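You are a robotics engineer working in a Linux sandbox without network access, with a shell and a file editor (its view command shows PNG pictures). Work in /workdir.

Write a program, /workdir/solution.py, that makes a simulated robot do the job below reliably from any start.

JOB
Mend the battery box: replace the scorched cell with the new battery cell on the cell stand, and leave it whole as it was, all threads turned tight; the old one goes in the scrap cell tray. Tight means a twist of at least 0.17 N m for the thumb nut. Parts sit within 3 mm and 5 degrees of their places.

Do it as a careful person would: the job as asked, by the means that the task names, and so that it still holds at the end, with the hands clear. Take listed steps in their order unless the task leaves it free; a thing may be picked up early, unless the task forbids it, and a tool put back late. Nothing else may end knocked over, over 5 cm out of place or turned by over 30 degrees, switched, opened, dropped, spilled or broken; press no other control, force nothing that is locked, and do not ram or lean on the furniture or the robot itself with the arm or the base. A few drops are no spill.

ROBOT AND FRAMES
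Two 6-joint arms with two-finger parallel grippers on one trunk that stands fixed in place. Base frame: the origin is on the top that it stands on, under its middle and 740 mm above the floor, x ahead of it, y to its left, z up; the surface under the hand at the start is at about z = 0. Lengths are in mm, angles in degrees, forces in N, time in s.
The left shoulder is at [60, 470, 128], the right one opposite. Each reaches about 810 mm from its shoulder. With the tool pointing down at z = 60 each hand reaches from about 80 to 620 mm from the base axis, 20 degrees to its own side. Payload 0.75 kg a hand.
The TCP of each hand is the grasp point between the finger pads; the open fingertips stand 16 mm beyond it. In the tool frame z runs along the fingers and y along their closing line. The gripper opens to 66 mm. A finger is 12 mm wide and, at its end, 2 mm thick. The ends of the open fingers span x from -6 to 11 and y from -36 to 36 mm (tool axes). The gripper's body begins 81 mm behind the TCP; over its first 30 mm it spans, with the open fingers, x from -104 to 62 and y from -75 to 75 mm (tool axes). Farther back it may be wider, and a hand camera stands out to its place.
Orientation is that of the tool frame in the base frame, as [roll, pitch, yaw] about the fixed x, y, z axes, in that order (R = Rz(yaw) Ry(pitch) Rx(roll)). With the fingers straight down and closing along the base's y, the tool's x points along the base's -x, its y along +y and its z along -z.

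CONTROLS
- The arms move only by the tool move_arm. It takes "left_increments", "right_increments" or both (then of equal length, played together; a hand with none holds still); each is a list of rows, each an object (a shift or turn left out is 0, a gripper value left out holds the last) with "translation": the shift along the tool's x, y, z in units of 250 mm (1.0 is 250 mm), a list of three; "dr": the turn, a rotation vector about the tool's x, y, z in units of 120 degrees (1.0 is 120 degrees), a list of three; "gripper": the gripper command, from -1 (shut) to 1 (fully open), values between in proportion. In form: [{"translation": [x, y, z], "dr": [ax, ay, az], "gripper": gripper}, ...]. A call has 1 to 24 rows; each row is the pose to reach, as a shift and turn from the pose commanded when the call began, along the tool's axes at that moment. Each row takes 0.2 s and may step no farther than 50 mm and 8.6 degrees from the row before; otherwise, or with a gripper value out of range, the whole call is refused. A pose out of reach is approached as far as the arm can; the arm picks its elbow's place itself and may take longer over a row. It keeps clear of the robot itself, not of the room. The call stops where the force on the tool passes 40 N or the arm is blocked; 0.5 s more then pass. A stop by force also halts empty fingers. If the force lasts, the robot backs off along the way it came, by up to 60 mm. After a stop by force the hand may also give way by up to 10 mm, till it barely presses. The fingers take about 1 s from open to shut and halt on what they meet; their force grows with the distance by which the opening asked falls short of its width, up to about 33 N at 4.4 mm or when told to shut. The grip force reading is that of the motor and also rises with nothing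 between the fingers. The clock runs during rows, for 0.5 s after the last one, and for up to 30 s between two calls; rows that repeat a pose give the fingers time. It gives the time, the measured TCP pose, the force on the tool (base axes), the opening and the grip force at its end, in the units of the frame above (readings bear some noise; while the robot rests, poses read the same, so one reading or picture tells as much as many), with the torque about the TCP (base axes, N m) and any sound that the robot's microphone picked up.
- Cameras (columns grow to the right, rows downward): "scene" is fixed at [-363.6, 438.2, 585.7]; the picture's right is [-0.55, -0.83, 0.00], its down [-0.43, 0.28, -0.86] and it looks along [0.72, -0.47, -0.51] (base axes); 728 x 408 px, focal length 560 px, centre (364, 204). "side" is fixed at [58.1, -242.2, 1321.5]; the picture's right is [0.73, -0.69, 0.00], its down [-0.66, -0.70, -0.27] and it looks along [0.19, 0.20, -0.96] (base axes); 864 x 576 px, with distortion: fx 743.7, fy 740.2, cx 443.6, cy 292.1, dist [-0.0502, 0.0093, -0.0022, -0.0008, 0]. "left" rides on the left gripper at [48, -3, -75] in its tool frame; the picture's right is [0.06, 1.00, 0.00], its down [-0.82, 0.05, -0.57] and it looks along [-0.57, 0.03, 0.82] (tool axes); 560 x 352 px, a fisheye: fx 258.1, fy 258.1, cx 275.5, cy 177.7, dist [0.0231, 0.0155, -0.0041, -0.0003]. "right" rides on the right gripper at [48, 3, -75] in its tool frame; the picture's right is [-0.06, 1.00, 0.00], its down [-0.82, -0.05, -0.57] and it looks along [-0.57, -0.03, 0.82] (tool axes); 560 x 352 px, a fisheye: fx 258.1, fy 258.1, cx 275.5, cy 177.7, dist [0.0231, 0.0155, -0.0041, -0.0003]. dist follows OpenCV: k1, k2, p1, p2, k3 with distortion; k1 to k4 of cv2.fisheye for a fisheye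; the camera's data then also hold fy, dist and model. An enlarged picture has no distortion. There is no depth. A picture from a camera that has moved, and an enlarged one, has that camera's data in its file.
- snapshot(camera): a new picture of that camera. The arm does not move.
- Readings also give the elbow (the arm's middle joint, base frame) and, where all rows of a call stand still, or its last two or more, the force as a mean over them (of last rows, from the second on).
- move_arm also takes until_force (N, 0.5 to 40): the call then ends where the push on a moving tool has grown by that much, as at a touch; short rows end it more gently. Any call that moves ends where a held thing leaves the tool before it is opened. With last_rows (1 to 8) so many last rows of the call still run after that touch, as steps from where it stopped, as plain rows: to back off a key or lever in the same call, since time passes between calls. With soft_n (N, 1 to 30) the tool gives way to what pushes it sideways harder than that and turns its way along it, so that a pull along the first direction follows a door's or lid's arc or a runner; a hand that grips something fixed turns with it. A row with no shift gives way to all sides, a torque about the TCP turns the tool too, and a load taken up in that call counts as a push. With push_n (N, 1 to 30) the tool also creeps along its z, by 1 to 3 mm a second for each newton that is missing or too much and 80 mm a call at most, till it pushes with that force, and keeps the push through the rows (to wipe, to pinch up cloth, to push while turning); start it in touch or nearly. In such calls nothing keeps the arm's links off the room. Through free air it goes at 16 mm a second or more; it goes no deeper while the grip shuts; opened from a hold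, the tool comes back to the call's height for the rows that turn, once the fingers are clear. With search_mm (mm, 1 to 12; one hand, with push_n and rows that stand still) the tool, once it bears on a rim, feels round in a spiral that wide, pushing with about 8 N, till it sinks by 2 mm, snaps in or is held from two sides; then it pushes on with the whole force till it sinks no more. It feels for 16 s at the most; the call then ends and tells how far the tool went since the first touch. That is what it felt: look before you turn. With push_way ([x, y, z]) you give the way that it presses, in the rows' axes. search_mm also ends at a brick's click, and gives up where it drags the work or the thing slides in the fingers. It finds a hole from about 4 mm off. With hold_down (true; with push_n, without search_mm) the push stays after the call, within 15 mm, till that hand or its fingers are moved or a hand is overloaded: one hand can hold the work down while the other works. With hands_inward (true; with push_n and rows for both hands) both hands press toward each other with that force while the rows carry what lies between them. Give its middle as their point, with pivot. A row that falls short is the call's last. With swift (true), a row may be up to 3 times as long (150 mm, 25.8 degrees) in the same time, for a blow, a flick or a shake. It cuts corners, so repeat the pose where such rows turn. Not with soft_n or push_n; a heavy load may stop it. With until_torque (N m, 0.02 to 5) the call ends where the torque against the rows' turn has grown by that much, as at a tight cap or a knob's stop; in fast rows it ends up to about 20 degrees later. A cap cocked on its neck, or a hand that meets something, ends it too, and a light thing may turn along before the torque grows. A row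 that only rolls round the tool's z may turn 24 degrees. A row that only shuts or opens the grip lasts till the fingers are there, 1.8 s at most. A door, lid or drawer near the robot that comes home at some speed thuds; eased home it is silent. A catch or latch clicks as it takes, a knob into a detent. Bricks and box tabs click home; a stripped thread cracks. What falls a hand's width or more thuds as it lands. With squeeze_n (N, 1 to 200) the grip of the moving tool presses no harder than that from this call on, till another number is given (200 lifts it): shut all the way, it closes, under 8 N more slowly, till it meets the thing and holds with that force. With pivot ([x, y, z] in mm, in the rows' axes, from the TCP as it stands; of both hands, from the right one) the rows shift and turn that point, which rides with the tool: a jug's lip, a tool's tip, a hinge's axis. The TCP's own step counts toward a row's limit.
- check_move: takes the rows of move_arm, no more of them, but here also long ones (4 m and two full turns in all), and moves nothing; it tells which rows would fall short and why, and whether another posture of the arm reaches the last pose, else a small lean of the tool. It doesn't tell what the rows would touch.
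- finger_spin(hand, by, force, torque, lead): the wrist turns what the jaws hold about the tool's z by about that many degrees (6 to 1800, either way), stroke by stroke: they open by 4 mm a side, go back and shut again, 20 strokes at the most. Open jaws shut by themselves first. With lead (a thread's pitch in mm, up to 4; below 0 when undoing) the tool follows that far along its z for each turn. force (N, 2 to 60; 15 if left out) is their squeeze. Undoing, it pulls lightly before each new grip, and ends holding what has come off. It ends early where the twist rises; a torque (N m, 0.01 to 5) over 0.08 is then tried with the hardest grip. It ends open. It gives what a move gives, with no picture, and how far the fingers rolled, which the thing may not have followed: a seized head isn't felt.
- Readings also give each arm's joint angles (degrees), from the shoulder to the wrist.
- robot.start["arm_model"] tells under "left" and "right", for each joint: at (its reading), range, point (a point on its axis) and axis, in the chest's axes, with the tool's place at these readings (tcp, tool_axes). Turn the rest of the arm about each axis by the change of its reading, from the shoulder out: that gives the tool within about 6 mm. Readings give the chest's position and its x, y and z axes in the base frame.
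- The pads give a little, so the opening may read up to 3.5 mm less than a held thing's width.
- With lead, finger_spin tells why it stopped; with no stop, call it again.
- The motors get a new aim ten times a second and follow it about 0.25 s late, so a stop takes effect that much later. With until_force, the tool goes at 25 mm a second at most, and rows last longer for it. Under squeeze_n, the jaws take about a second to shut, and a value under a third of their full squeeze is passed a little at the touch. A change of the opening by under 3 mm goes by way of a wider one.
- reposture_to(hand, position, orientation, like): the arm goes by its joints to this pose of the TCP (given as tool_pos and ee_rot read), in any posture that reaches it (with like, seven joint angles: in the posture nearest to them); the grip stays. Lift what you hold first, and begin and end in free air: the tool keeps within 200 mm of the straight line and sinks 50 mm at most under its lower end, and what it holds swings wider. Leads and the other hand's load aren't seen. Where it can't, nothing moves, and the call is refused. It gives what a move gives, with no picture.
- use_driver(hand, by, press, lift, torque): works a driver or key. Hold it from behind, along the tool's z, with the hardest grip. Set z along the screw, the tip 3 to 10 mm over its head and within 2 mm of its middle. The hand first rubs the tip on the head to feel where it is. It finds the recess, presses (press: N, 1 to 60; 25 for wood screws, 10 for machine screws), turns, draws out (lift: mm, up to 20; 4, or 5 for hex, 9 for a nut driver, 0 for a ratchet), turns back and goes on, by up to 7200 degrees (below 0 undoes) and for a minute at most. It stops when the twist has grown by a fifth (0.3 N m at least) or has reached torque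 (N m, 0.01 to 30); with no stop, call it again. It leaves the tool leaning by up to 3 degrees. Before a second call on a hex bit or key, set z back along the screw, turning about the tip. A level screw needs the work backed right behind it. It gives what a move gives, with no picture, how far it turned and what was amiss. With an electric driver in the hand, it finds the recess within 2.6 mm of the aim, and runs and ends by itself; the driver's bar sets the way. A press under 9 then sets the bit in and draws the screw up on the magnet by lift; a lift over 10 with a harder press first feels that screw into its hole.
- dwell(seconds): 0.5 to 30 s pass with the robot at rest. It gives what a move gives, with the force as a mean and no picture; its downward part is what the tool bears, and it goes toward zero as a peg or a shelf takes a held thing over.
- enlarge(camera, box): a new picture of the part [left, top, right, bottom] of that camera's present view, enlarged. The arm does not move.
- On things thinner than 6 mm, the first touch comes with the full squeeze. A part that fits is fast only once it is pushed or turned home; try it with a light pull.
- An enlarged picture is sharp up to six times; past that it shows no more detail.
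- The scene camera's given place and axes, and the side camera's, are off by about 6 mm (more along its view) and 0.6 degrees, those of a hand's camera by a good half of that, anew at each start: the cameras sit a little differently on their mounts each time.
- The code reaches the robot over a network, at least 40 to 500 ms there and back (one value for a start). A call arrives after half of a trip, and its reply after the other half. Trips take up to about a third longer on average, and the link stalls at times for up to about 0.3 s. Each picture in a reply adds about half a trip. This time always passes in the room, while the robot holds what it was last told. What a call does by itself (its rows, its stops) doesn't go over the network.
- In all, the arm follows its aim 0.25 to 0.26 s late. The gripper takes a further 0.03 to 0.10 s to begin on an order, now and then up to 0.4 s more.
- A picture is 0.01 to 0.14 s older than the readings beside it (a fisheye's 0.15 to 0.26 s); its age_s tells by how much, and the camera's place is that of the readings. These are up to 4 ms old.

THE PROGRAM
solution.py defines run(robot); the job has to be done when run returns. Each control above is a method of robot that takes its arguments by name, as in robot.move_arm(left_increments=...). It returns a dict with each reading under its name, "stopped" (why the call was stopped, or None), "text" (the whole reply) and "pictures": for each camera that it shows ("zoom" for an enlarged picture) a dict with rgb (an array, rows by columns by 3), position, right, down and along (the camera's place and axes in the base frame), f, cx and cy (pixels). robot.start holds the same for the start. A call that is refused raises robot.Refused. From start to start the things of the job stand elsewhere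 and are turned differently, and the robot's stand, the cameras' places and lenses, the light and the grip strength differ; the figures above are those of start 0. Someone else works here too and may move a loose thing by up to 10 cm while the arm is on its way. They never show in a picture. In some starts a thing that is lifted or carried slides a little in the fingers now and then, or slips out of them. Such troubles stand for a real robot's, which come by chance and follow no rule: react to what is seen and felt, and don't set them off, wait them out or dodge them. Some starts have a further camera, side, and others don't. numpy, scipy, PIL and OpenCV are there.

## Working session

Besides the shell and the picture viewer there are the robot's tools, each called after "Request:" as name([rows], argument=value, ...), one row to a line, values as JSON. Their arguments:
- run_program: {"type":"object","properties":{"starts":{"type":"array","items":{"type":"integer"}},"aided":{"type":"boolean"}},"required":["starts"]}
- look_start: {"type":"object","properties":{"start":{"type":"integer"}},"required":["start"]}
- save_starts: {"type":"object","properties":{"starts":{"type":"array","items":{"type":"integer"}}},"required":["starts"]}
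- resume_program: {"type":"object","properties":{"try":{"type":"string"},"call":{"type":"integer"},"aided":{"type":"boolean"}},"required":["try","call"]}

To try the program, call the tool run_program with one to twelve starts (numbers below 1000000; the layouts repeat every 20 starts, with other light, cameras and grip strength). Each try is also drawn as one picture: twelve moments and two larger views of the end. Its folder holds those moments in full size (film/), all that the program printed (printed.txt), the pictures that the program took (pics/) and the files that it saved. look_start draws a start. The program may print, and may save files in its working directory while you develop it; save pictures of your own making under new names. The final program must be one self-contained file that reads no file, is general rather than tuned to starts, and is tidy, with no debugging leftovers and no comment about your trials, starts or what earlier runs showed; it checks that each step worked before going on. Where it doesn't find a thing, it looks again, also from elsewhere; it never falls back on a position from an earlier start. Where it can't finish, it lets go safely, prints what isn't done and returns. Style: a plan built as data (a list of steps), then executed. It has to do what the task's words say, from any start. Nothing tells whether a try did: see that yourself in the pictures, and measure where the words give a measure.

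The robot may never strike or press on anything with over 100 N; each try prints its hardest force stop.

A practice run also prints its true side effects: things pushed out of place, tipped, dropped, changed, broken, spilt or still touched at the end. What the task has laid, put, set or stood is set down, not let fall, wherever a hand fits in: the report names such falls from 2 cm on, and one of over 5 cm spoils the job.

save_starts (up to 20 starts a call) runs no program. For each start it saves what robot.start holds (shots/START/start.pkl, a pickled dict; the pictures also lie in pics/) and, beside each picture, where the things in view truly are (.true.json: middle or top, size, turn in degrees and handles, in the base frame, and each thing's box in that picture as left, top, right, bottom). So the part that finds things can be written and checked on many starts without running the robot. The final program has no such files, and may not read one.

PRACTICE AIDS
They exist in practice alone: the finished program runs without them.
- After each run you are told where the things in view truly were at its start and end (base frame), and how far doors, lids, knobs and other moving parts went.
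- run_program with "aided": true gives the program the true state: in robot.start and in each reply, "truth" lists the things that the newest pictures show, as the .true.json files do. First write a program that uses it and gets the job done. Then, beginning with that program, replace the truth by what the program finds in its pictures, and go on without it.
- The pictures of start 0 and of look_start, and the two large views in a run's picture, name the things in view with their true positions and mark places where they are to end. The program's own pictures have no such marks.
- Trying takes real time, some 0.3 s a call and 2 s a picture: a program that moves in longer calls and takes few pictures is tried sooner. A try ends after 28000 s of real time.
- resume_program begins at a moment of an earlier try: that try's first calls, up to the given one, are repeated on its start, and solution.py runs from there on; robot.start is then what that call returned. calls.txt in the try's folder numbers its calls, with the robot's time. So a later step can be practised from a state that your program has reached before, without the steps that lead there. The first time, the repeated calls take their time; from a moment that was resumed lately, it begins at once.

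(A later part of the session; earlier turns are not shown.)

```bash
cd /workdir && ls -la . dev dev/src runs && cat dev/src/10_geometry.py dev/src/20_shapes.py
```

```text
.:
total 72
drwxr-xr-x  8 agent agent  4096 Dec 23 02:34 .
drwxr-xr-x 22 root  root   4096 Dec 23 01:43 ..
drwxr-xr-x  3 agent agent  4096 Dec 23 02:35 dev
drwxr-xr-x  2 agent agent  4096 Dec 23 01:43 pics
drwxr-xr-x 15 agent agent  4096 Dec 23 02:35 runs
drwxr-xr-x 22 agent agent  4096 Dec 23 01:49 shots
-rw-r--r--  1 agent agent 30283 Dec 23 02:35 solution.py
drwxr-xr-x  3 agent agent  4096 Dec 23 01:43 start0
-rw-r--r--  1 agent agent   603 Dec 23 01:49 tab.py
drwxr-xr-x  2 agent agent  4096 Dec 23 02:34 v

dev:
total 376
drwxr-xr-x 3 agent agent   4096 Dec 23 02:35 .
drwxr-xr-x 8 agent agent   4096 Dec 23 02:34 ..
-rw-r--r-- 1 agent agent 250189 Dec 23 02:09 cal.pkl
-rw-r--r-- 1 agent agent   2049 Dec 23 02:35 cal10.py
-rw-r--r-- 1 agent agent   1064 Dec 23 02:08 dims.py
-rw-r--r-- 1 agent agent    795 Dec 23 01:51 e1.py
-rw-r--r-- 1 agent agent   1530 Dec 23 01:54 e2.py
-rw-r--r-- 1 agent agent   1232 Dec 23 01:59 e3.py
-rw-r--r-- 1 agent agent   1220 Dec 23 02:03 e4.py
-rw-r--r-- 1 agent agent   1845 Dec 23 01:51 geo.py
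-rw-r--r-- 1 agent agent   1172 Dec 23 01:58 kin.py
-rw-r--r-- 1 agent agent   1851 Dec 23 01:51 lib0.py
-rw-r--r-- 1 agent agent   1180 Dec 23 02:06 mos.py
-rw-r--r-- 1 agent agent   1004 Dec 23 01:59 plot.py
-rw-r--r-- 1 agent agent    836 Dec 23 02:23 show.py
drwxr-xr-x 2 agent agent   4096 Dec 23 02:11 src
-rw-r--r-- 1 agent agent    676 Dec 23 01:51 t1.py
-rw-r--r-- 1 agent agent   1892 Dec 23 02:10 t10.py
-rw-r--r-- 1 agent agent    693 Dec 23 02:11 t11.py
-rw-r--r-- 1 agent agent    573 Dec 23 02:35 t12.py
-rw-r--r-- 1 agent agent    758 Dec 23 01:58 t2.py
-rw-r--r-- 1 agent agent    940 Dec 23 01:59 t3.py
-rw-r--r-- 1 agent agent    657 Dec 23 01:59 t4.py
-rw-r--r-- 1 agent agent    476 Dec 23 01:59 t5.py
-rw-r--r-- 1 agent agent   1466 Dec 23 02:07 t6.py
-rw-r--r-- 1 agent agent   1753 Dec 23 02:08 t7.py
-rw-r--r-- 1 agent agent   1425 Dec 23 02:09 t8.py
-rw-r--r-- 1 agent agent    742 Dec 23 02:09 t9.py
-rw-r--r-- 1 agent agent   5851 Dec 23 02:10 vis0.py
-rw-r--r-- 1 agent agent   3197 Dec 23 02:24 x1.py
-rw-r--r-- 1 agent agent   2377 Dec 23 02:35 x2.py
-rw-r--r-- 1 agent agent   3198 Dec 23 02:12 x_common.py

dev/src:
total 40
drwxr-xr-x 2 agent agent 4096 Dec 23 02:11 .
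drwxr-xr-x 3 agent agent 4096 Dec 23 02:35 ..
-rw-r--r-- 1 agent agent 1948 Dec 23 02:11 10_geometry.py
-rw-r--r-- 1 agent agent 3306 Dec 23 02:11 20_shapes.py
-rw-r--r-- 1 agent agent 8461 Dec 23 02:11 40_vision.py
-rw-r--r-- 1 agent agent 8795 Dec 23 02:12 50_arm.py

runs:
total 60
drwxr-xr-x 15 agent agent 4096 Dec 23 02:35 .
drwxr-xr-x  8 agent agent 4096 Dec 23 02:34 ..
drwxr-xr-x  4 agent agent 4096 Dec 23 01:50 002_start4
drwxr-xr-x  4 agent agent 4096 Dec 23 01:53 003_start10
drwxr-xr-x  4 agent agent 4096 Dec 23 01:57 004_start0
drwxr-xr-x  4 agent agent 4096 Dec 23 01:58 004_start10
drwxr-xr-x  4 agent agent 4096 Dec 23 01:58 004_start6
drwxr-xr-x  4 agent agent 4096 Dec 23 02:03 005_start10
drwxr-xr-x  4 agent agent 4096 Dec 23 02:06 006_start1
drwxr-xr-x  4 agent agent 4096 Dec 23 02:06 006_start10
drwxr-xr-x  4 agent agent 4096 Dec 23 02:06 006_start18
drwxr-xr-x  4 agent agent 4096 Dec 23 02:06 006_start6
drwxr-xr-x  4 agent agent 4096 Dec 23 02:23 007_start10
drwxr-xr-x  4 agent agent 4096 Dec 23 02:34 008_start10
drwxr-xr-x  4 agent agent 4096 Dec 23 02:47 009_start10
import cv2
import numpy as np
from scipy.spatial.transform import Rotation

RAD = np.pi / 180


class Trouble(Exception):
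    """A step did not work out."""


# ---------------------------------------------------------------- geometry (mm, degrees)

def pose(p=(0, 0, 0), R=np.eye(3)):
    T = np.eye(4)
    T[:3, :3], T[:3, 3] = R, p
    return T


def inv(T):
    return pose(-T[:3, :3].T @ T[:3, 3], T[:3, :3].T)


def apply(T, X):
    return np.asarray(X, float) @ T[:3, :3].T + T[:3, 3]


def rot(w):
    return cv2.Rodrigues(RAD * np.array(w, float))[0]


def rot_y(a):
    c, s = np.cos(a * RAD), np.sin(a * RAD)
    return np.array([[c, 0, s], [0, 1, 0], [-s, 0, c]])


def rot_z(a):
    c, s = np.cos(a * RAD), np.sin(a * RAD)
    return np.array([[c, -s, 0], [s, c, 0], [0, 0, 1]])


def twist(x):
    return pose(x[:3], rot(x[3:]))


def untwist(T):
    return np.r_[T[:3, 3], Rotation.from_matrix(T[:3, :3]).as_rotvec(degrees=True)]


def adjoint(T):
    """Carries a small twist from the frame T into the frame that T is given in."""
    A = np.zeros((6, 6))
    A[:3, :3] = A[3:, 3:] = T[:3, :3]
    A[:3, 3:] = RAD * np.cross(T[:3, 3], T[:3, :3].T).T
    return A


def between(A, B, t):
    turn = untwist(inv(A) @ B)[3:]
    return pose(A[:3, 3] + t * (B[:3, 3] - A[:3, 3]), A[:3, :3] @ rot(t * turn))


def raised(T, dz):
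    return pose((0, 0, dz)) @ T


def at_height(T, z):
    return raised(T, z - T[2, 3])


def flat(x, y, yaw, z=0.0):
    return pose((x, y, z), rot_z(yaw))


def yaw_of(T):
    return np.arctan2(T[1, 0], T[0, 0]) / RAD


def tilt_of(T):
    return np.arccos(np.clip(T[2, 2], -1, 1)) / RAD


def wrap(a, period=360):
    return (a + period / 2) % period - period / 2


def pointing_down(p, heading, lean=0.0):
    """Tool pose whose camera faces the heading; the fingers lean that way by lean."""
    return pose(p, rot_z(heading) @ rot_y(180 - lean))


def norm(x):
    return np.linalg.norm(x, axis=-1)


# ---------------------------------------------------------------- shapes
# Each shape gives points and tangents along its edges, and the span over which rays run inside it.

def segment(a, b, step):
    a, b = np.array(a, float), np.array(b, float)
    n = max(int(norm(b - a) / step), 1)
    return a + np.outer((np.arange(n) + 0.5) / n, b - a), np.tile((b - a) / norm(b - a), (n, 1))


class Line:
    solid = False

    def __init__(self, a, b):
        self.a, self.b = a, b

    def edges(self, eye, step):
        return [segment(self.a, self.b, step / 2)]


class Block:
    """An upright box; a rectangular mark if it has no height."""

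    def __init__(self, half_x, half_y, z0, z1=None, x=0.0, y=0.0):
        self.solid = z1 is not None
        self.lo = np.array([x - half_x, y - half_y, z0])
        self.hi = np.array([x + half_x, y + half_y, z1 if self.solid else z0])

    def edges(self, eye, step):
        (x0, y0, z0), (x1, y1, z1) = self.lo, self.hi
        c = [(x0, y0), (x1, y0), (x1, y1), (x0, y1)]
        out = [segment((*c[i], z), (*c[i - 1], z), step) for z in (z1, z0)[:1 + self.solid] for i in range(4)]
        return out + [segment((*p, z0), (*p, z1), step) for p in c if z1 - z0 > 3]

    def span(self, eye, D, shrink):
        a, b = (self.lo + shrink - eye) / D, (self.hi - shrink - eye) / D
        return np.minimum(a, b).max(1), np.maximum(a, b).min(1)


class Round:
    """An upright cylinder; a circular mark if it has no height."""

    def __init__(self, r, z0, z1=None, x=0.0, y=0.0):
        self.solid = z1 is not None
        self.r, self.z0, self.z1, self.c = r, z0, z1 if self.solid else z0, np.array([x, y])

    def edges(self, eye, step):
        a = np.linspace(0, 2 * np.pi, max(16, int(10 * self.r / step)), endpoint=False)
        ring = self.c + self.r * np.c_[np.cos(a), np.sin(a)]
        out = [(np.c_[ring, 0 * a + z], np.c_[-np.sin(a), np.cos(a), 0 * a])
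               for z in (self.z1, self.z0)[:1 + self.solid]]
        e = eye[:2] - self.c
        if self.z1 - self.z0 > 3 and norm(e) > self.r:
            for side in (-1, 1):
                b = np.arctan2(e[1], e[0]) + side * np.arccos(self.r / norm(e))
                p = self.c + self.r * np.array([np.cos(b), np.sin(b)])
                out.append(segment((*p, self.z0), (*p, self.z1), step))
        return out

    def span(self, eye, D, shrink):
        e = eye[:2] - self.c
        A, B = (D[:, :2] ** 2).sum(1), D[:, :2] @ e
        root = np.sqrt(np.maximum(B * B - A * (e @ e - (self.r - shrink) ** 2), 0))
        a, b = (self.z0 + shrink - eye[2]) / D[:, 2], (self.z1 - shrink - eye[2]) / D[:, 2]
        return np.maximum((-B - root) / A, np.minimum(a, b)), np.minimum((root - B) / A, np.maximum(a, b))


def outline(shapes, eye, step):
    parts = [edge for shape in shapes for edge in shape.edges(eye, step)]
    return np.vstack([p for p, _ in parts]), np.vstack([d for _, d in parts])


def hidden(shapes, eye, P, shrink=0.08):
    """Which of the points lie behind one of the shapes as seen from the eye."""
    D = P - eye
    D = np.where(abs(D) < 1e-9, 1e-9, D)
    out = np.zeros(len(P), bool)
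    for shape in shapes:
        if shape.solid:
            t0, t1 = shape.span(eye, D, shrink)
            out |= (t0 < t1) & (t0 < 1) & (t1 > 0)
    return out
```

```bash
cd /workdir && cat dev/src/40_vision.py dev/src/50_arm.py
```

```text
# ---------------------------------------------------------------- pictures

class View:
    """An undistorted picture with its colour gradients."""

    def __init__(self, picture):
        u, _, v = np.linalg.svd(np.array([picture["right"], picture["down"], picture["along"]], float).T)
        self.stated = pose(picture["position"], u @ v)
        self.f, self.centre = picture["f"], np.array([picture["cx"], picture["cy"]]) - 0.5
        self.rgb = np.ascontiguousarray(picture["rgb"])
        self.h, self.w = self.rgb.shape[:2]
        tone = cv2.GaussianBlur(20 * np.sqrt(self.rgb.astype(np.float32) + 10), (0, 0), 1.0)
        self.gx, self.gy = cv2.Sobel(tone, -1, 1, 0, scale=1 / 8), cv2.Sobel(tone, -1, 0, 1, scale=1 / 8)
        self.free = np.ones((self.h, self.w), np.uint8)

    def pixels(self, X):
        return self.f * X[..., :2] / np.maximum(X[..., 2:], 1.0) + self.centre

    def rays(self, uv):
        uv = np.asarray(uv, float)
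        return np.concatenate([(uv - self.centre) / self.f, np.ones(uv.shape[:-1] + (1,))], -1)

    def shows(self, uv):
        u, v = np.round(uv[..., 0]).astype(int), np.round(uv[..., 1]).astype(int)
        inside = (u > 3) & (v > 3) & (u < self.w - 4) & (v < self.h - 4)
        return inside & (self.free[np.clip(v, 0, self.h - 1), np.clip(u, 0, self.w - 1)] > 0)

    def cover(self, X):
        """Leaves out what lies behind the hull of these points."""
        hull = cv2.convexHull(np.clip(self.pixels(X), -2e4, 2e4).astype(np.int32))
        cv2.fillConvexPoly(self.free, hull, 0)
        cv2.polylines(self.free, [hull], True, 0, 8)

    @staticmethod
    def sample(image, uv):
        uv = uv.astype(np.float32)
        return cv2.remap(image, uv[..., 0], uv[..., 1], cv2.INTER_LINEAR)

    def contrast(self, uv, n):
        """Strength of an edge across the normals n."""
        gx, gy = self.sample(self.gx, uv), self.sample(self.gy, uv)
        nx, ny = n[..., :1].astype(np.float32), n[..., 1:].astype(np.float32)
        return np.maximum(norm(gx * nx + gy * ny) - norm(gy * nx - gx * ny), 0)

    def nearest_edges(self, uv, n, reach):
        """Distance along each normal to the likeliest edge, and a weight for it."""
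        offsets = 0.5 * np.arange(-int(2 * reach) - 2, int(2 * reach) + 3)
        r = self.contrast(uv[:, None] + offsets[None, :, None] * n[:, None], n[:, None])
        mid = r[:, 1:-1]
        peaks = (mid >= r[:, :-2]) & (mid > r[:, 2:])
        merit = peaks * mid / (mid + 5) * np.exp(-0.5 * (1.3 * offsets[1:-1] / reach) ** 2)
        k, i = np.arange(len(r)), merit.argmax(1) + 1
        a, b, c = r[k, i - 1], r[k, i], r[k, i + 1]
        distance = offsets[i] + 0.25 * np.clip((a - c) / np.minimum(a - 2 * b + c, -1e-6), -1, 1)
        return distance, np.where((merit.max(1) > 0) & (b > 1.5), b / (b + 4), 0)


class Fit:
    """Lays the edges of some shapes onto a picture, starting from an uncertain pose in the camera's frame.

    shift is the twist from that pose to the one found, info what the edges alone know of it,
    and support the share of the visible edge points that lie on an edge of the picture."""

    def __init__(self, view, shapes, start, cov, screens=(), step=2.0):
        self.view, self.shapes, self.start, self.screens, self.step = view, shapes, start, screens, step
        self.cov = cov + 1e-6 * np.eye(6)
        self.prior = np.linalg.inv(self.cov)
        self.shift, self.info, self.support, self.count = np.zeros(6), np.zeros((6, 6)), 0.0, 0
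        results = [r for r in map(self.refine, self.guesses()) if r]
        if results:
            _, self.shift, self.info, self.support, self.count = max(results, key=lambda r: r[0])
        self.T = start @ twist(self.shift)

    def visible(self, T):
        eye = inv(T)[:3, 3]
        P, D = outline(self.shapes, eye, self.step)
        X = apply(T, P)
        keep = (X[:, 2] > 10) & self.view.shows(self.view.pixels(X))
        P, D, X = P[keep], D[keep], X[keep]
        keep = ~hidden(self.shapes, eye, P)
        for shapes, S in self.screens:
            keep &= ~hidden(shapes, inv(S)[:3, 3], apply(inv(S), X))
        return P[keep], D[keep]

    def project(self, T, P, D):
        """Pixels, edge normals, and how a twist of the shapes moves the pixels."""
        X = apply(T, P)
        lens = np.zeros((len(P), 2, 3))
        lens[:, 0, 0] = lens[:, 1, 1] = 1
        lens[:, :, 2] = -X[:, :2] / X[:, 2:]
        lens = (lens * (self.view.f / X[:, 2])[:, None, None]) @ T[:3, :3]
        t = np.einsum("nij,nj->ni", lens, D)
        n = np.c_[-t[:, 1], t[:, 0]] / (norm(t)[:, None] + 1e-9)
        J = np.concatenate([lens, RAD * np.cross(P[:, None], lens)], 2)
        return self.view.pixels(X), n, J, np.minimum(norm(t) * self.step / 3, 1)

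    def guesses(self):
        """The best few twists on a grid over the three ways in which the outline is least sure."""
        P, D = self.visible(self.start)
        if len(P) < 12:
            return []
        pick = slice(None, None, max(1, len(P) // 130))
        uv, n, J, share = self.project(self.start, P[pick], D[pick])
        root = np.linalg.cholesky(self.cov)
        _, spread, ways = np.linalg.svd(np.einsum("ni,nij->nj", n, J) @ root / np.sqrt(len(uv)), full_matrices=False)
        counts = np.minimum(np.round(3.2 * spread[:3] / 1.6), [22, 16, 5]).astype(int)
        axes = [np.arange(-c, c + 1) * 3.2 / max(c, 1) for c in counts]
        grid = np.stack(np.meshgrid(*axes), -1).reshape(-1, 3)
        grid = grid[norm(grid) < 3.6]
        twists = grid @ ways[:3] @ root.T
        r = self.view.contrast(uv + np.einsum("nij,kj->kni", J, twists, optimize=True), n[None])
        score = (r / (r + 5)) @ share / share.sum() * (1 - 0.012 * norm(grid) ** 2)
        found = [np.zeros(6)]
        while len(found) < 4 and score.max() > 0:
            best = score.argmax()
            if grid[best].any():
                found.append(twists[best])
            score[norm((grid - grid[best]) * spread[:3]) < 3.5] = 0
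        return found

    def refine(self, x):
        for i, reach in enumerate((6, 5, 4, 4, 3, 3, 2, 2, 1.5)):
            T = self.start @ twist(x)
            if i % 3 == 0:
                P, D = self.visible(T)
                if len(P) < 12:
                    return None
            uv, n, J, share = self.project(T, P, D)
            J = np.einsum("ni,nij->nj", n, J)
            distance, strength = self.view.nearest_edges(uv, n, reach)
            dx = np.zeros(6)
            for _ in range(4):
                weight = share * strength / (1 + ((distance - J @ dx) / (0.3 * reach)) ** 2) / (0.7 * reach) ** 2
                info = J.T @ (J * weight[:, None])
                dx = np.linalg.solve(info + self.prior, J.T @ (weight * distance) - self.prior @ x)
            x = untwist(twist(x) @ twist(dx))
        on_edge = share * (abs(distance - J @ dx) < 1.2) / share.sum()
        merit = on_edge @ strength - 0.002 * x @ self.prior @ x
        return merit, x, info, on_edge @ (strength > 0), len(P)


# ---------------------------------------------------------------- what is known, and how surely

class Belief:
    """One Gaussian over the errors of both arms and the poses of all things."""

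    def __init__(self):
        self.cov, self.owners = np.zeros((0, 0)), []

    def add(self, owner, sigma):
        owner.slot = slice(len(self.cov), len(self.cov) + len(sigma))
        self.cov = np.pad(self.cov, (0, len(sigma)))
        self.owners.append(owner)
        self.reset(owner, np.diag(np.square(sigma)))

    def reset(self, owner, cov):
        self.cov[owner.slot] = 0
        self.cov[:, owner.slot] = 0
        self.cov[owner.slot, owner.slot] = cov

    def loosen(self, owner, cov):
        self.cov[owner.slot, owner.slot] += cov

    def fade(self, index, keep, sigma):
        self.cov[index] *= keep[:, None]
        self.cov[:, index] *= keep
        self.cov[index, index] += (1 - keep ** 2) * sigma ** 2

    def absorb(self, H, fit):
        """Takes in a fit whose twist depends on the unknowns by H."""
        floor = np.diag(np.square([0.1, 0.1, 0.15, 0.08, 0.08, 0.06]))
        soften = np.linalg.inv(np.eye(6) + fit.info @ (fit.cov + floor))
        PH = self.cov @ H.T
        dx = PH @ soften @ (fit.info + fit.prior) @ fit.shift
        self.cov = self.cov - PH @ soften @ fit.info @ PH.T
        self.cov = (self.cov + self.cov.T) / 2
        for owner in self.owners:
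            owner.nudge(dx[owner.slot])


# ---------------------------------------------------------------- the arms

SHOULDER, UPPER_ARM, FOREARM, HAND = np.array([60.0, 470.0, 128.0]), 306.0, 300.0, 200.0
ELBOW_CRANK = 11.31
DEAD_BAND = np.array([0.27, 0.45, 0.43, 0.08, 0.06, 0.25])     # what friction holds each joint back by
TIP_X, TIP_Z = 3.5, 16.0                                       # middle of the fingertips in the tool frame
# An arm's unknown errors: joint zeros, sag, joint gains, the stand, the camera's mount, local play.
ARM_SIGMA = np.r_[1.2, 2, 2, 3, 3, 3, [0.8] * 3, [0.8] * 6, 8, 8, 2, 0.3, 0.3, 1.2,
                  [3] * 3, [0.35] * 3, 0.07, 0.09, 0.09, 0.12, 0.12, 0.12]
ZEROS, SAG, GAINS, STAND, MOUNT, PLAY = (slice(a, b) for a, b in ((0, 6), (6, 9), (9, 15), (15, 21), (21, 27), (27, 33)))


def finger_edges(opening):
    w = opening / 2 - 0.1
    return [Line(np.multiply(a, (1, s, 1)), np.multiply(b, (1, s, 1))) for s in (-1, 1) for a, b in (
        ((8.5, w, 16), (-1.45, w, 16)),
        ((-1.45, w, 16), (-14.5, w + 3.67, -20)),
        ((8.5, w + 1.9, 16), (12.4, w + 11.04, -4)))]


def finger_hulls(opening):
    w = opening / 2
    hull = np.array([(8.5, w, 16), (-1.5, w, 16), (8.5, w + 1.9, 16), (-14.5, w + 3.4, -20), (-30, w + 3.4, -62),
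                     (17, w + 22, -27), (17, w + 45, -30), (0, w + 45, -62), (15, w + 3.4, -66)])
    return [hull, hull * (1, -1, 1)]


class Arm:
    """One arm: where its tool truly is, and moves that allow for the friction of its joints."""

    def __init__(self, robot, name, belief, readings):
        self.robot, self.name, self.belief, self.readings = robot, name, belief, readings
        self.side = 1 if name == "right" else -1
        self.shoulder = SHOULDER * (1, -self.side, 1)
        self.errors = np.zeros(len(ARM_SIGMA))
        belief.add(self, ARM_SIGMA)
        self.q = self.joints()
        self.lens = robot.start["pictures"][name]
        self.mount = inv(self.nominal(self.q)) @ View(self.lens).stated
        self.held = None
        self.forget_command()

    # -- kinematics

    def chain(self, q):
        """The tool's pose by the motors alone, with the joints' axes and places."""
        s = self.side
        turret = rot_z(s * q[0])
        elbow = self.shoulder + UPPER_ARM * (turret @ rot_y(q[1] + ELBOW_CRANK))[:, 2]
        forearm = turret @ rot_y(q[1] + q[2]) @ rot_z(s * q[3])
        wrist = elbow + FOREARM * forearm[:, 2]
        hand = forearm @ rot_y(q[4]) @ rot_z(s * q[5])
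        axes = [s * turret[:, 2], turret[:, 1], turret[:, 1], s * forearm[:, 2], forearm[:, 1], s * hand[:, 2]]
        places = [self.shoulder, self.shoulder, elbow, wrist, wrist, wrist]
        return pose(wrist + HAND * hand[:, 2], hand), np.array(axes), np.array(places)

    def nominal(self, q):
        return self.chain(q)[0]

    def jacobian(self, q):
        T, axes, places = self.chain(q)
        return np.vstack([RAD * np.cross(axes, T[:3, 3] - places).T, axes.T])

    def true(self, q, errors=None):
        e = self.errors if errors is None else errors
        upper, fore, hand = np.sin(RAD * np.array([q[1] + ELBOW_CRANK, q[1] + q[2], q[1] + q[2] + q[4]]))
        dq = e[ZEROS] + e[PLAY] + e[GAINS] * (q - (55, 5, 90, 0, 85, -30)) / 100
        dq[[1, 2, 4]] += e[SAG] * (upper + 0.6 * fore + 0.15 * hand, fore + 0.25 * hand, hand)
        return twist(e[STAND]) @ self.nominal(q + dq)

    def solve(self, T, q=None):
        """Joint readings at which the tool truly has the pose T; None if it is out of reach."""
        if q is None:
            out = T[:3, 3] - HAND * T[:3, 2] - self.shoulder
            bearing = np.arctan2(out[1], out[0]) / RAD
            roll = wrap(bearing - np.arctan2(-T[0, 1], T[1, 1]) / RAD)
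            q = [self.side * bearing, 5, 90, 0, 80, self.side * roll]
        q = np.array(q, float)
        for _ in range(25):
            now = self.true(q)
            miss = np.r_[T[:3, 3] - now[:3, 3], untwist(T @ inv(now))[3:]]
            if abs(miss).max() < 0.01:
                return q if 17 < q[2] < 165 and -90 < q[1] < 68 and q[4] < 123 and abs(q[5]) < 170 else None
            J = self.jacobian(q)
            dq = np.linalg.solve(J.T @ J + 1e-4 * np.eye(6), J.T @ miss)
            q += dq * min(1, 20 / abs(dq).max())
        return None

    def joints(self):
        """The joint readings, sharpened with the finer reading of the tool's place."""
        q = np.delete(self.readings[self.name + "_joint angles"], 2).astype(float)
        J = self.jacobian(q)[:3]
        miss = self.readings[self.name + "_tool_pos"] - self.nominal(q)[:3, 3]
        return q + J.T @ np.linalg.solve(J @ J.T + 14 * np.eye(3), miss)

    @property
    def tool(self):
        return self.true(self.q)

    @property
    def opening(self):
        return self.readings[self.name + "_grip_width"]

    def eye(self, errors=None):
        """The camera's pose in the tool frame."""
        return self.mount @ twist((self.errors if errors is None else errors)[MOUNT])

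    def nudge(self, dx):
        self.errors += dx

    # -- motion

    def forget_command(self):
        self.command, self.doubt = self.q.copy(), np.ones(6)

    def call(self, control, **arguments):
        reply = getattr(self.robot, control)(**arguments)
        self.readings.update(reply)
        q = self.joints()
        keep = np.full(6, 0.96 * np.exp(-abs(q - self.q).max() / 15))
        self.errors[PLAY] *= keep
        self.belief.fade(np.arange(self.slot.start, self.slot.stop)[PLAY], keep, ARM_SIGMA[PLAY])
        self.q = q
        return reply

    def play(self, commands, opening=None, **options):
        """Sends joint commands, one a row."""
        for first in range(0, len(commands), 24):
            batch, here = commands[first:first + 24], inv(self.nominal(self.command))
            steps = [untwist(here @ self.nominal(c)) for c in batch]
            rows = [{"translation": list(np.round(s[:3] / 250, 6)), "dr": list(np.round(s[3:] / 120, 6))} for s in steps]
            if opening is not None:
                rows[0]["gripper"] = float(np.clip(opening / 33 - 1, -1, 1))
            reply = self.call("move_arm", **{self.name + "_increments": rows}, **options)
            self.command = batch[-1].copy()
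            if reply["stopped"]:
                self.forget_command()
                break
        return reply

    def move(self, *waypoints, pace=35.0, opening=None, **options):
        """Takes the tool along straight lines through true poses, pace mm a row."""
        path, T = [self.q], self.tool
        for goal in waypoints:
            gap = untwist(inv(T) @ goal)
            n = int(np.ceil(max(norm(gap[:3]) / pace, norm(gap[3:]) / 6.5, 1e-6)))
            for i in range(1, n + 1):
                path.append(self.solve(between(T, goal, i / n), path[-1]))
                if path[-1] is None:
                    raise Trouble(f"the {self.name} hand does not reach {np.round(goal[:3, 3])}")
            T = goal
        return self.follow(path, opening, **options)

    def follow(self, path, opening=None, **options):
        """Leads each joint by its dead band, and takes the lead off once it has arrived."""
        commands = [b + DEAD_BAND * np.clip((b - a) / 0.04, -1, 1) for a, b in zip(path, path[1:])]
        self.doubt = np.minimum(self.doubt + 0.002 + 2e-4 * norm(path[-1] - path[0]) ** 2, 1)
        reply = self.play(commands + [commands[-1], path[-1]], opening, **options)
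        if not reply["stopped"]:
            moved = abs(path[-1] - path[0]) > 0.04
            gain = moved * self.doubt / (self.doubt + 0.02)
            self.command += gain * np.clip(self.q - path[-1], -1.5, 1.5)
            self.doubt *= 1 - gain
        return reply

    def grip(self, opening, **options):
        return self.play([self.command] * 2, opening, **options)

    def picture(self, points, margin=1.2):
        """An enlarged picture that holds these points of the tool frame, as far as the camera sees them."""
        X = apply(inv(self.eye()), points)
        slopes = np.clip(X[:, :2] / np.maximum(X[:, 2:], 1.0), (-1.3, -0.9), (1.3, 0.9))
        middle, half = (slopes.max(0) + slopes.min(0)) / 2, np.maximum(margin * np.ptp(slopes, axis=0) / 2, 0.2)
        corners = middle + half * np.array([[-1, -1], [-1, 1], [1, -1], [1, 1]])
        angle = np.arctan(norm(corners))
        angle *= np.polyval([*self.lens["dist"][::-1], 1], angle ** 2)
        u, v = ((self.lens["cx"], self.lens["cy"]) + self.lens["f"] * corners * (angle / norm(corners))[:, None]).T
        h, w = self.lens["rgb"].shape[:2]
        box = np.clip([u[:2].max(), v[::2].max(), u[2:].min(), v[1::2].min()], [0, 0, 40, 40], [w - 40, h - 40, w, h])
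        return View(self.robot.enlarge(camera=self.name, box=[int(round(b)) for b in box])["pictures"]["zoom"])
```

```bash
cd /workdir && cat dev/x_common.py dev/x1.py dev/x2.py; cat dev/show.py dev/mos.py
```

```text
import pickle,time
np.set_printoptions(precision=2,suppress=True,linewidth=170)
FIXTURE=[Block(37.6,104.4,0,8),Block(26.5,84.5,8,17.5),Block(20,78,8,24)]
HOOD=[Block(20,78,0,77.15)]
NUT=[Round(12.02,4.25,15.2),Round(7,0,4.25),Round(3.15,15.2)]
class Thing:
    def __init__(s,name,shapes,T,belief,sigma):
        s.name,s.shapes,s.T,s.holder=name,shapes,T,None;belief.add(s,sigma)
    def nudge(s,dx): s.T=s.T@twist(dx)
def lifted(shapes,x,y,z):
    import copy;out=copy.deepcopy(shapes)
    for s in out:
        if isinstance(s,Block): s.lo+=(x,y,z);s.hi+=(x,y,z)
        else: s.c=s.c+(x,y);s.z0+=z;s.z1+=z
    return out
class W:
    def __init__(s,robot):
        s.robot=robot;s.b=Belief();s.rd=dict(robot.start);s.A={h:Arm(robot,h,s.b,s.rd) for h in('right','left')};s.log=[]
    def H(s,arm,th):
        f=lambda e:inv(arm.eye(e))@(th.T if th.holder is arm else inv(arm.true(arm.q,e))@th.T)
        Z=f(arm.errors);H=np.zeros((6,len(s.b.cov)));Zi=inv(Z)
        H[:,arm.slot]=np.array([untwist(Zi@f(arm.errors+d))/.01 for d in np.eye(33)*.01]).T
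        if hasattr(th,'slot'):H[:,th.slot]=np.eye(6)
        return Z,H
    def pic(s,arm,pts,tag='',cover=True,margin=1.3):
        v=arm.picture(pts,margin)
        if cover:
            for hull in finger_hulls(arm.opening): v.cover(apply(inv(arm.eye()),hull))
        s.log.append(dict(tag=tag,h=arm.name,rgb=v.rgb,f=v.f,c=v.centre,free=v.free,q=arm.q,tool=arm.tool,eye=arm.eye(),opening=arm.opening,fits=[]))
        return v
    def look(s,arm,th,tag='',cover=True,margin=1.3):
        P=outline(th.shapes,np.zeros(3),5)[0]
        v=s.pic(arm,apply(th.T if th.holder is arm else inv(arm.tool)@th.T,P),tag or th.name,cover,margin)
        Z,H=s.H(arm,th);t=time.process_time();f=Fit(v,th.shapes,Z,H@s.b.cov@H.T)
        print(len(s.log)-1,arm.name,th.name,'sup %.2f'%f.support,f.count,f.shift,np.sqrt(np.diag(f.cov)),'%.2fs'%(time.process_time()-t))
        if f.support>.5: s.b.absorb(H,f)
        s.log[-1]['fits'].append(v.pixels(apply(f.T,f.visible(f.T)[0])));s.log[-1].update(tool=arm.tool,eye=arm.eye())
        return f
    def calib(s,arm,box):
        class F: name='fingers';T=np.eye(4);holder=arm
        sd=arm.side
        for g in(30,60):
            arm.grip(g);F.shapes=finger_edges(arm.opening);s.look(arm,F,cover=False,margin=1.4)
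        for d,hd in(([0,-130,230],90),([-15,-60,190],30),([10,-80,180],120),([0,-70,165],90)):
            arm.move(box.T@pointing_down(np.array(d)*[1,sd,1],sd*hd));s.look(arm,box,margin=1.5)
    def zoom(s,cam,c,r):
        p=s.robot.start['pictures'][cam]
        X=np.array([p['right'],p['down'],p['along']])@(c-p['position']);u,v=p['f']*X[:2]/X[2]+[p['cx'],p['cy']];r=p['f']*r/X[2]
        return s.robot.enlarge(camera=cam,box=[int(u-r),int(v-r*.7),int(u+r),int(v+r*.7)])
    def truth(s,cam='scene',skip=('leaflet','tray','stand','weight','yoke')):
        for t in s.robot.snapshot(camera=cam)['truth']:
            if not any(k in t['name'] for k in skip): print('   ',{k:v for k,v in t.items() if k!='box'})
    def save(s): pickle.dump(s.log,open('log.pkl','wb'))
def extra(r): return [l for l in r['text'].split('\n') if not l.startswith(('left','right','chest'))],r['stopped']
def run(robot):
    w=W(robot)
    try: go(w,robot)
    finally: w.save()
def go(w,robot):
    c=[np.array(t['centre']) for t in robot.start['truth'] if t['name']=='battery hood'][0]
    box=Thing('box',FIXTURE+lifted(HOOD,0,0,24)+lifted(NUT,0,66,101.15)+lifted(NUT,0,-66,101.15),flat(c[0],c[1],0),w.b,[.01]*6)
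    home=lambda a:pointing_down([280,-380*a.side,280],50*a.side)
    for a in w.A.values(): a.move(home(a))
    for k,a in enumerate(w.A.values()):
        sd=a.side;h=a.name
        w.calib(a,box)
        G=box.T@pointing_down([0,-66*sd,121],90*sd)
        a.move(raised(G,20),opening=40);w.look(a,box)
        a.move(G,pace=8);w.look(a,box)
        for i in range(3):
            a.move(G,pace=8);e=untwist(inv(G)@a.tool);print('err',e)
            if norm(e[:2])<.6:break
        row=lambda ang,g=None:dict({'dr':[0,0,ang/120]},**({} if g is None else {'gripper':g/33-1}))
        mv=lambda rows,**kw:a.call('move_arm',**{h+'_increments':rows},**kw)
        mv([row(24*i,34) for i in range(1,6)])
        def nut(): return [(t['centre'],t['yaw'],t['tilt'],t['foot_top_z']) for t in robot.snapshot(camera=h)['truth'] if 'nut' in t['name'] and (t['centre'][1]-c[1])*sd<0][0]
        zs=[]
        for i in range(16):
            if i==0:
                mv([row(0,0)])
                for j in range(6):
                    r=mv([row(-5)]);print(a.q[5],w.rd[h+'_moment'],a.opening,w.rd[h+'_finger_force'],nut())
                mv([row(0,34),row(15),row(30)])
            r=mv([row(0,0)]+[row(-24*j) for j in range(1,11)]+[row(-240),row(-240,34)]+[row(-240+24*j) for j in range(1,11)])
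            n=nut();zs.append(n[0][2])
            print(extra(r),a.opening,(inv(G)@a.tool)[:3,3],w.rd[h+'_wrist_force'],n)
            if i%3==2:mv([{'translation':[0,0,-2/250]}])
            if len(zs)>4 and zs[-1]<=zs[-4]:break
        mv([row(-24*i,34) for i in range(1,6)]);a.forget_command();w.pic(a,[[25,25,10],[-25,-25,10]],'spin');a.grip(0)
        a.move(raised(a.tool,25),pace=8)
        w.truth(h);w.zoom('scene',c+[0,-66*sd,50],50)
        assert [t for t in robot.snapshot(camera=h)['truth'] if 'hood' in t['name']][0]['centre'][2]<65
        P=pointing_down([c[0]+90,c[1]-sd*230,19.5],90*sd)
        a.move(at_height(P,150),raised(P,20));w.pic(a,[[25,25,10],[-25,-25,10]],'held');a.move(P,pace=6);a.grip(45);a.move(raised(P,25),pace=10);w.pic(a,[[25,25,30],[-25,-25,30]],'down')
        a.move(at_height(P,200),home(a))
        box.shapes=box.shapes[:-3]
    a=w.A['right'];G=box.T@pointing_down([0,0,100],90)
    a.move(raised(G,70),opening=66);w.look(a,box);a.move(G,pace=10);w.look(a,box);a.move(G);a.grip(0);print(a.opening)
    w.zoom('scene',c+[0,0,30],100)
    r=a.move(raised(G,105),pace=8);print(extra(r),w.rd['right_wrist_force']);w.pic(a,[[60,45,10],[-80,-45,10]],'hood held')
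    a.move(raised(G,105)@pose([220,0,0]));w.zoom('scene',c+[0,0,0],100);w.truth()
    a=w.A['left']
    for d,hd,ln in(([0,40,150],-90,0),([-40,30,150],-20,0),([0,130,130],-90,25),([-50,90,110],-50,20)):
        a.move(box.T@pointing_down(d,hd,ln),opening=66);w.pic(a,apply(inv(a.tool)@box.T,[[x,y,z] for x in(-20,20) for y in(-78,78) for z in(30,110)]),'inside',margin=1.05)
    w.truth('left')
def run(robot):
    w=W(robot)
    try: go(w,robot)
    finally: w.save()
def go(w,robot):
    c=np.array([210,-40,0.])
    for h,a in w.A.items():
        a.errors[:]=CAL[h][0];a.mount=np.array(CAL[h][1]);s=ARM_SIGMA*.02;s[PLAY]=ARM_SIGMA[PLAY];w.b.reset(a,np.diag(s**2))
    box=Thing('box',FIXTURE,flat(c[0],c[1],0),w.b,[.01]*6)
    home=lambda a:pointing_down([280,-380*a.side,280],50*a.side)
    def precise(a,G):
        for i in range(5):
            a.move(G,pace=8);e=untwist(inv(G)@a.tool);print('err',e)
            if norm(e[:3])<.9:break
    def views(a,T,z0,z1,tag,poses):
        for d,hd,ln in poses:
            a.move(T@pointing_down(d,hd,ln),opening=66);w.pic(a,apply(inv(a.tool)@T,[[x,y,z] for x in(-20,20) for y in(-78,78) for z in(z0,z1)]),tag,margin=1.05)
    w.A['left'].move(raised(w.A['left'].tool,60),home(w.A['left']))
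    a=w.A['right'];P=pointing_down([345,-330,76],90);a.move(at_height(P,205),raised(P,15));a.move(P,pace=5);a.grip(66);a.move(raised(P,90))
    for name,zg,z0,x in(('board',107.5,88,290),('bar',98,80,335),('spacer',87,68,120)):
        views(a,box.T,60,110,name,[([0,-35,140],90,0),([-35,-25,145],20,0)])
        G=box.T@pointing_down([0,3.5,zg],90);a.move(at_height(G,140),opening=44);precise(a,G);w.pic(a,[[45,30,10],[-80,-30,10]],'pre');a.grip(0);print(name,a.opening)
        a.move(raised(G,125-z0),pace=6);w.pic(a,[[45,30,10],[-80,-30,10]],'held')
        P=pointing_down([x,-90,zg-z0],90);a.move(at_height(P,zg-z0+125),raised(P,15));a.move(P,pace=5);a.grip(44);a.move(raised(P,50));w.pic(a,[[45,30,60],[-80,-30,60]],'down');a.move(at_height(P,145))
    views(a,box.T,30,110,'cells',[([0,-35,140],90,0),([-35,-25,145],20,0),([-70,0,140],0,10),([-50,-60,135],45,15),([40,-60,135],130,10)])
    w.truth('right')
    G=box.T@pointing_down([0,-23.4+3,79],90);a.move(at_height(G,140),opening=40);precise(a,G);w.pic(a,[[45,30,10],[-80,-30,10]],'pre');a.grip(0);print(a.opening)
    a.move(raised(G,20),pace=6);w.pic(a,[[35,30,10],[-30,-30,10]],'held');a.move(raised(G,110));w.pic(a,[[35,30,10],[-30,-30,10]],'held')
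    P=pointing_down([290,60,67],90);a.move(at_height(P,189),raised(P,15));a.move(P,pace=5);a.grip(44);a.move(raised(P,40));w.pic(a,[[35,30,30],[-30,-30,30]],'down');a.move(at_height(P,145))
    views(a,box.T,20,80,'gap',[([0,15,135],90,0),([-20,-23,135],0,0),([10,-23,135],0,0)])
    w.zoom('scene',c+[0,0,55],90)
import sys,pickle,glob,cv2,numpy as np
from mos import mosaic
a=sys.argv[1].split('/');d=glob.glob(f'/workdir/runs/{int(a[0]):03d}_*'+('start'+a[1] if len(a)>1 else ''))[0]
L=pickle.load(open(d+'/log.pkl','rb'));I=list(range(len(L)));sel=sys.argv[2]
I=eval(f'I[{sel}]') if ':' in sel else [int(i) for i in sel.split(',')]
ims=[]
for i in I:
    e=L[i];im=e['rgb'][:,:,::-1].copy()
    if len(sys.argv)<6:
        cv2.drawContours(im,cv2.findContours(e['free'],cv2.RETR_LIST,cv2.CHAIN_APPROX_NONE)[0],-1,(255,128,0))
        for uv,c in zip(e['fits'],[(0,0,255),(255,0,255),(0,255,255),(255,255,0)]*4):
            uv=np.round(uv).astype(int);im[uv[:,1],uv[:,0]]=c
    ims.append(im)
mosaic(ims,int(sys.argv[3]) if len(sys.argv)>3 else 3,int(sys.argv[4]) if len(sys.argv)>4 else 560,labels=[f"{i} {L[i]['h']} {L[i]['tag']}" for i in I])
import sys,cv2,numpy as np,pickle,glob
def mosaic(ims,cols=3,w=560,out='/workdir/v/a.png',labels=None):
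    L=[]
    for k,i in enumerate(ims):
        j=cv2.resize(i,(w,int(round(w*i.shape[0]/i.shape[1]))),interpolation=cv2.INTER_AREA if w<i.shape[1] else cv2.INTER_CUBIC)
        if labels: 
            cv2.putText(j,str(labels[k]),(3,14),0,0.45,(0,0,0),3);cv2.putText(j,str(labels[k]),(3,14),0,0.45,(0,255,255),1)
        L.append(j)
    H=max(i.shape[0] for i in L);L=[np.pad(i,((0,H-i.shape[0]),(0,0),(0,0))) for i in L]
    while len(L)%cols:L.append(np.zeros_like(L[0]))
    cv2.imwrite(out,np.vstack([np.hstack(L[i:i+cols]) for i in range(0,len(L),cols)]))
if __name__=='__main__':
    a=sys.argv[1].split('/');d=glob.glob(f'/workdir/runs/{int(a[0]):03d}_*'+('start'+a[1] if len(a)>1 else ''))[0]
    fs=sorted(f for f in glob.glob(d+'/pics/*.png') if '/000_' not in f)
    sel=sys.argv[2] if len(sys.argv)>2 else ':'
    fs=eval(f'fs[{sel}]') if ':' in sel else [fs[int(i)] for i in sel.split(',')]
    mosaic([cv2.imread(f) for f in fs],int(sys.argv[3]) if len(sys.argv)>3 else 3,int(sys.argv[4]) if len(sys.argv)>4 else 560,labels=[f.split('/')[-1][:-4] for f in fs])
```

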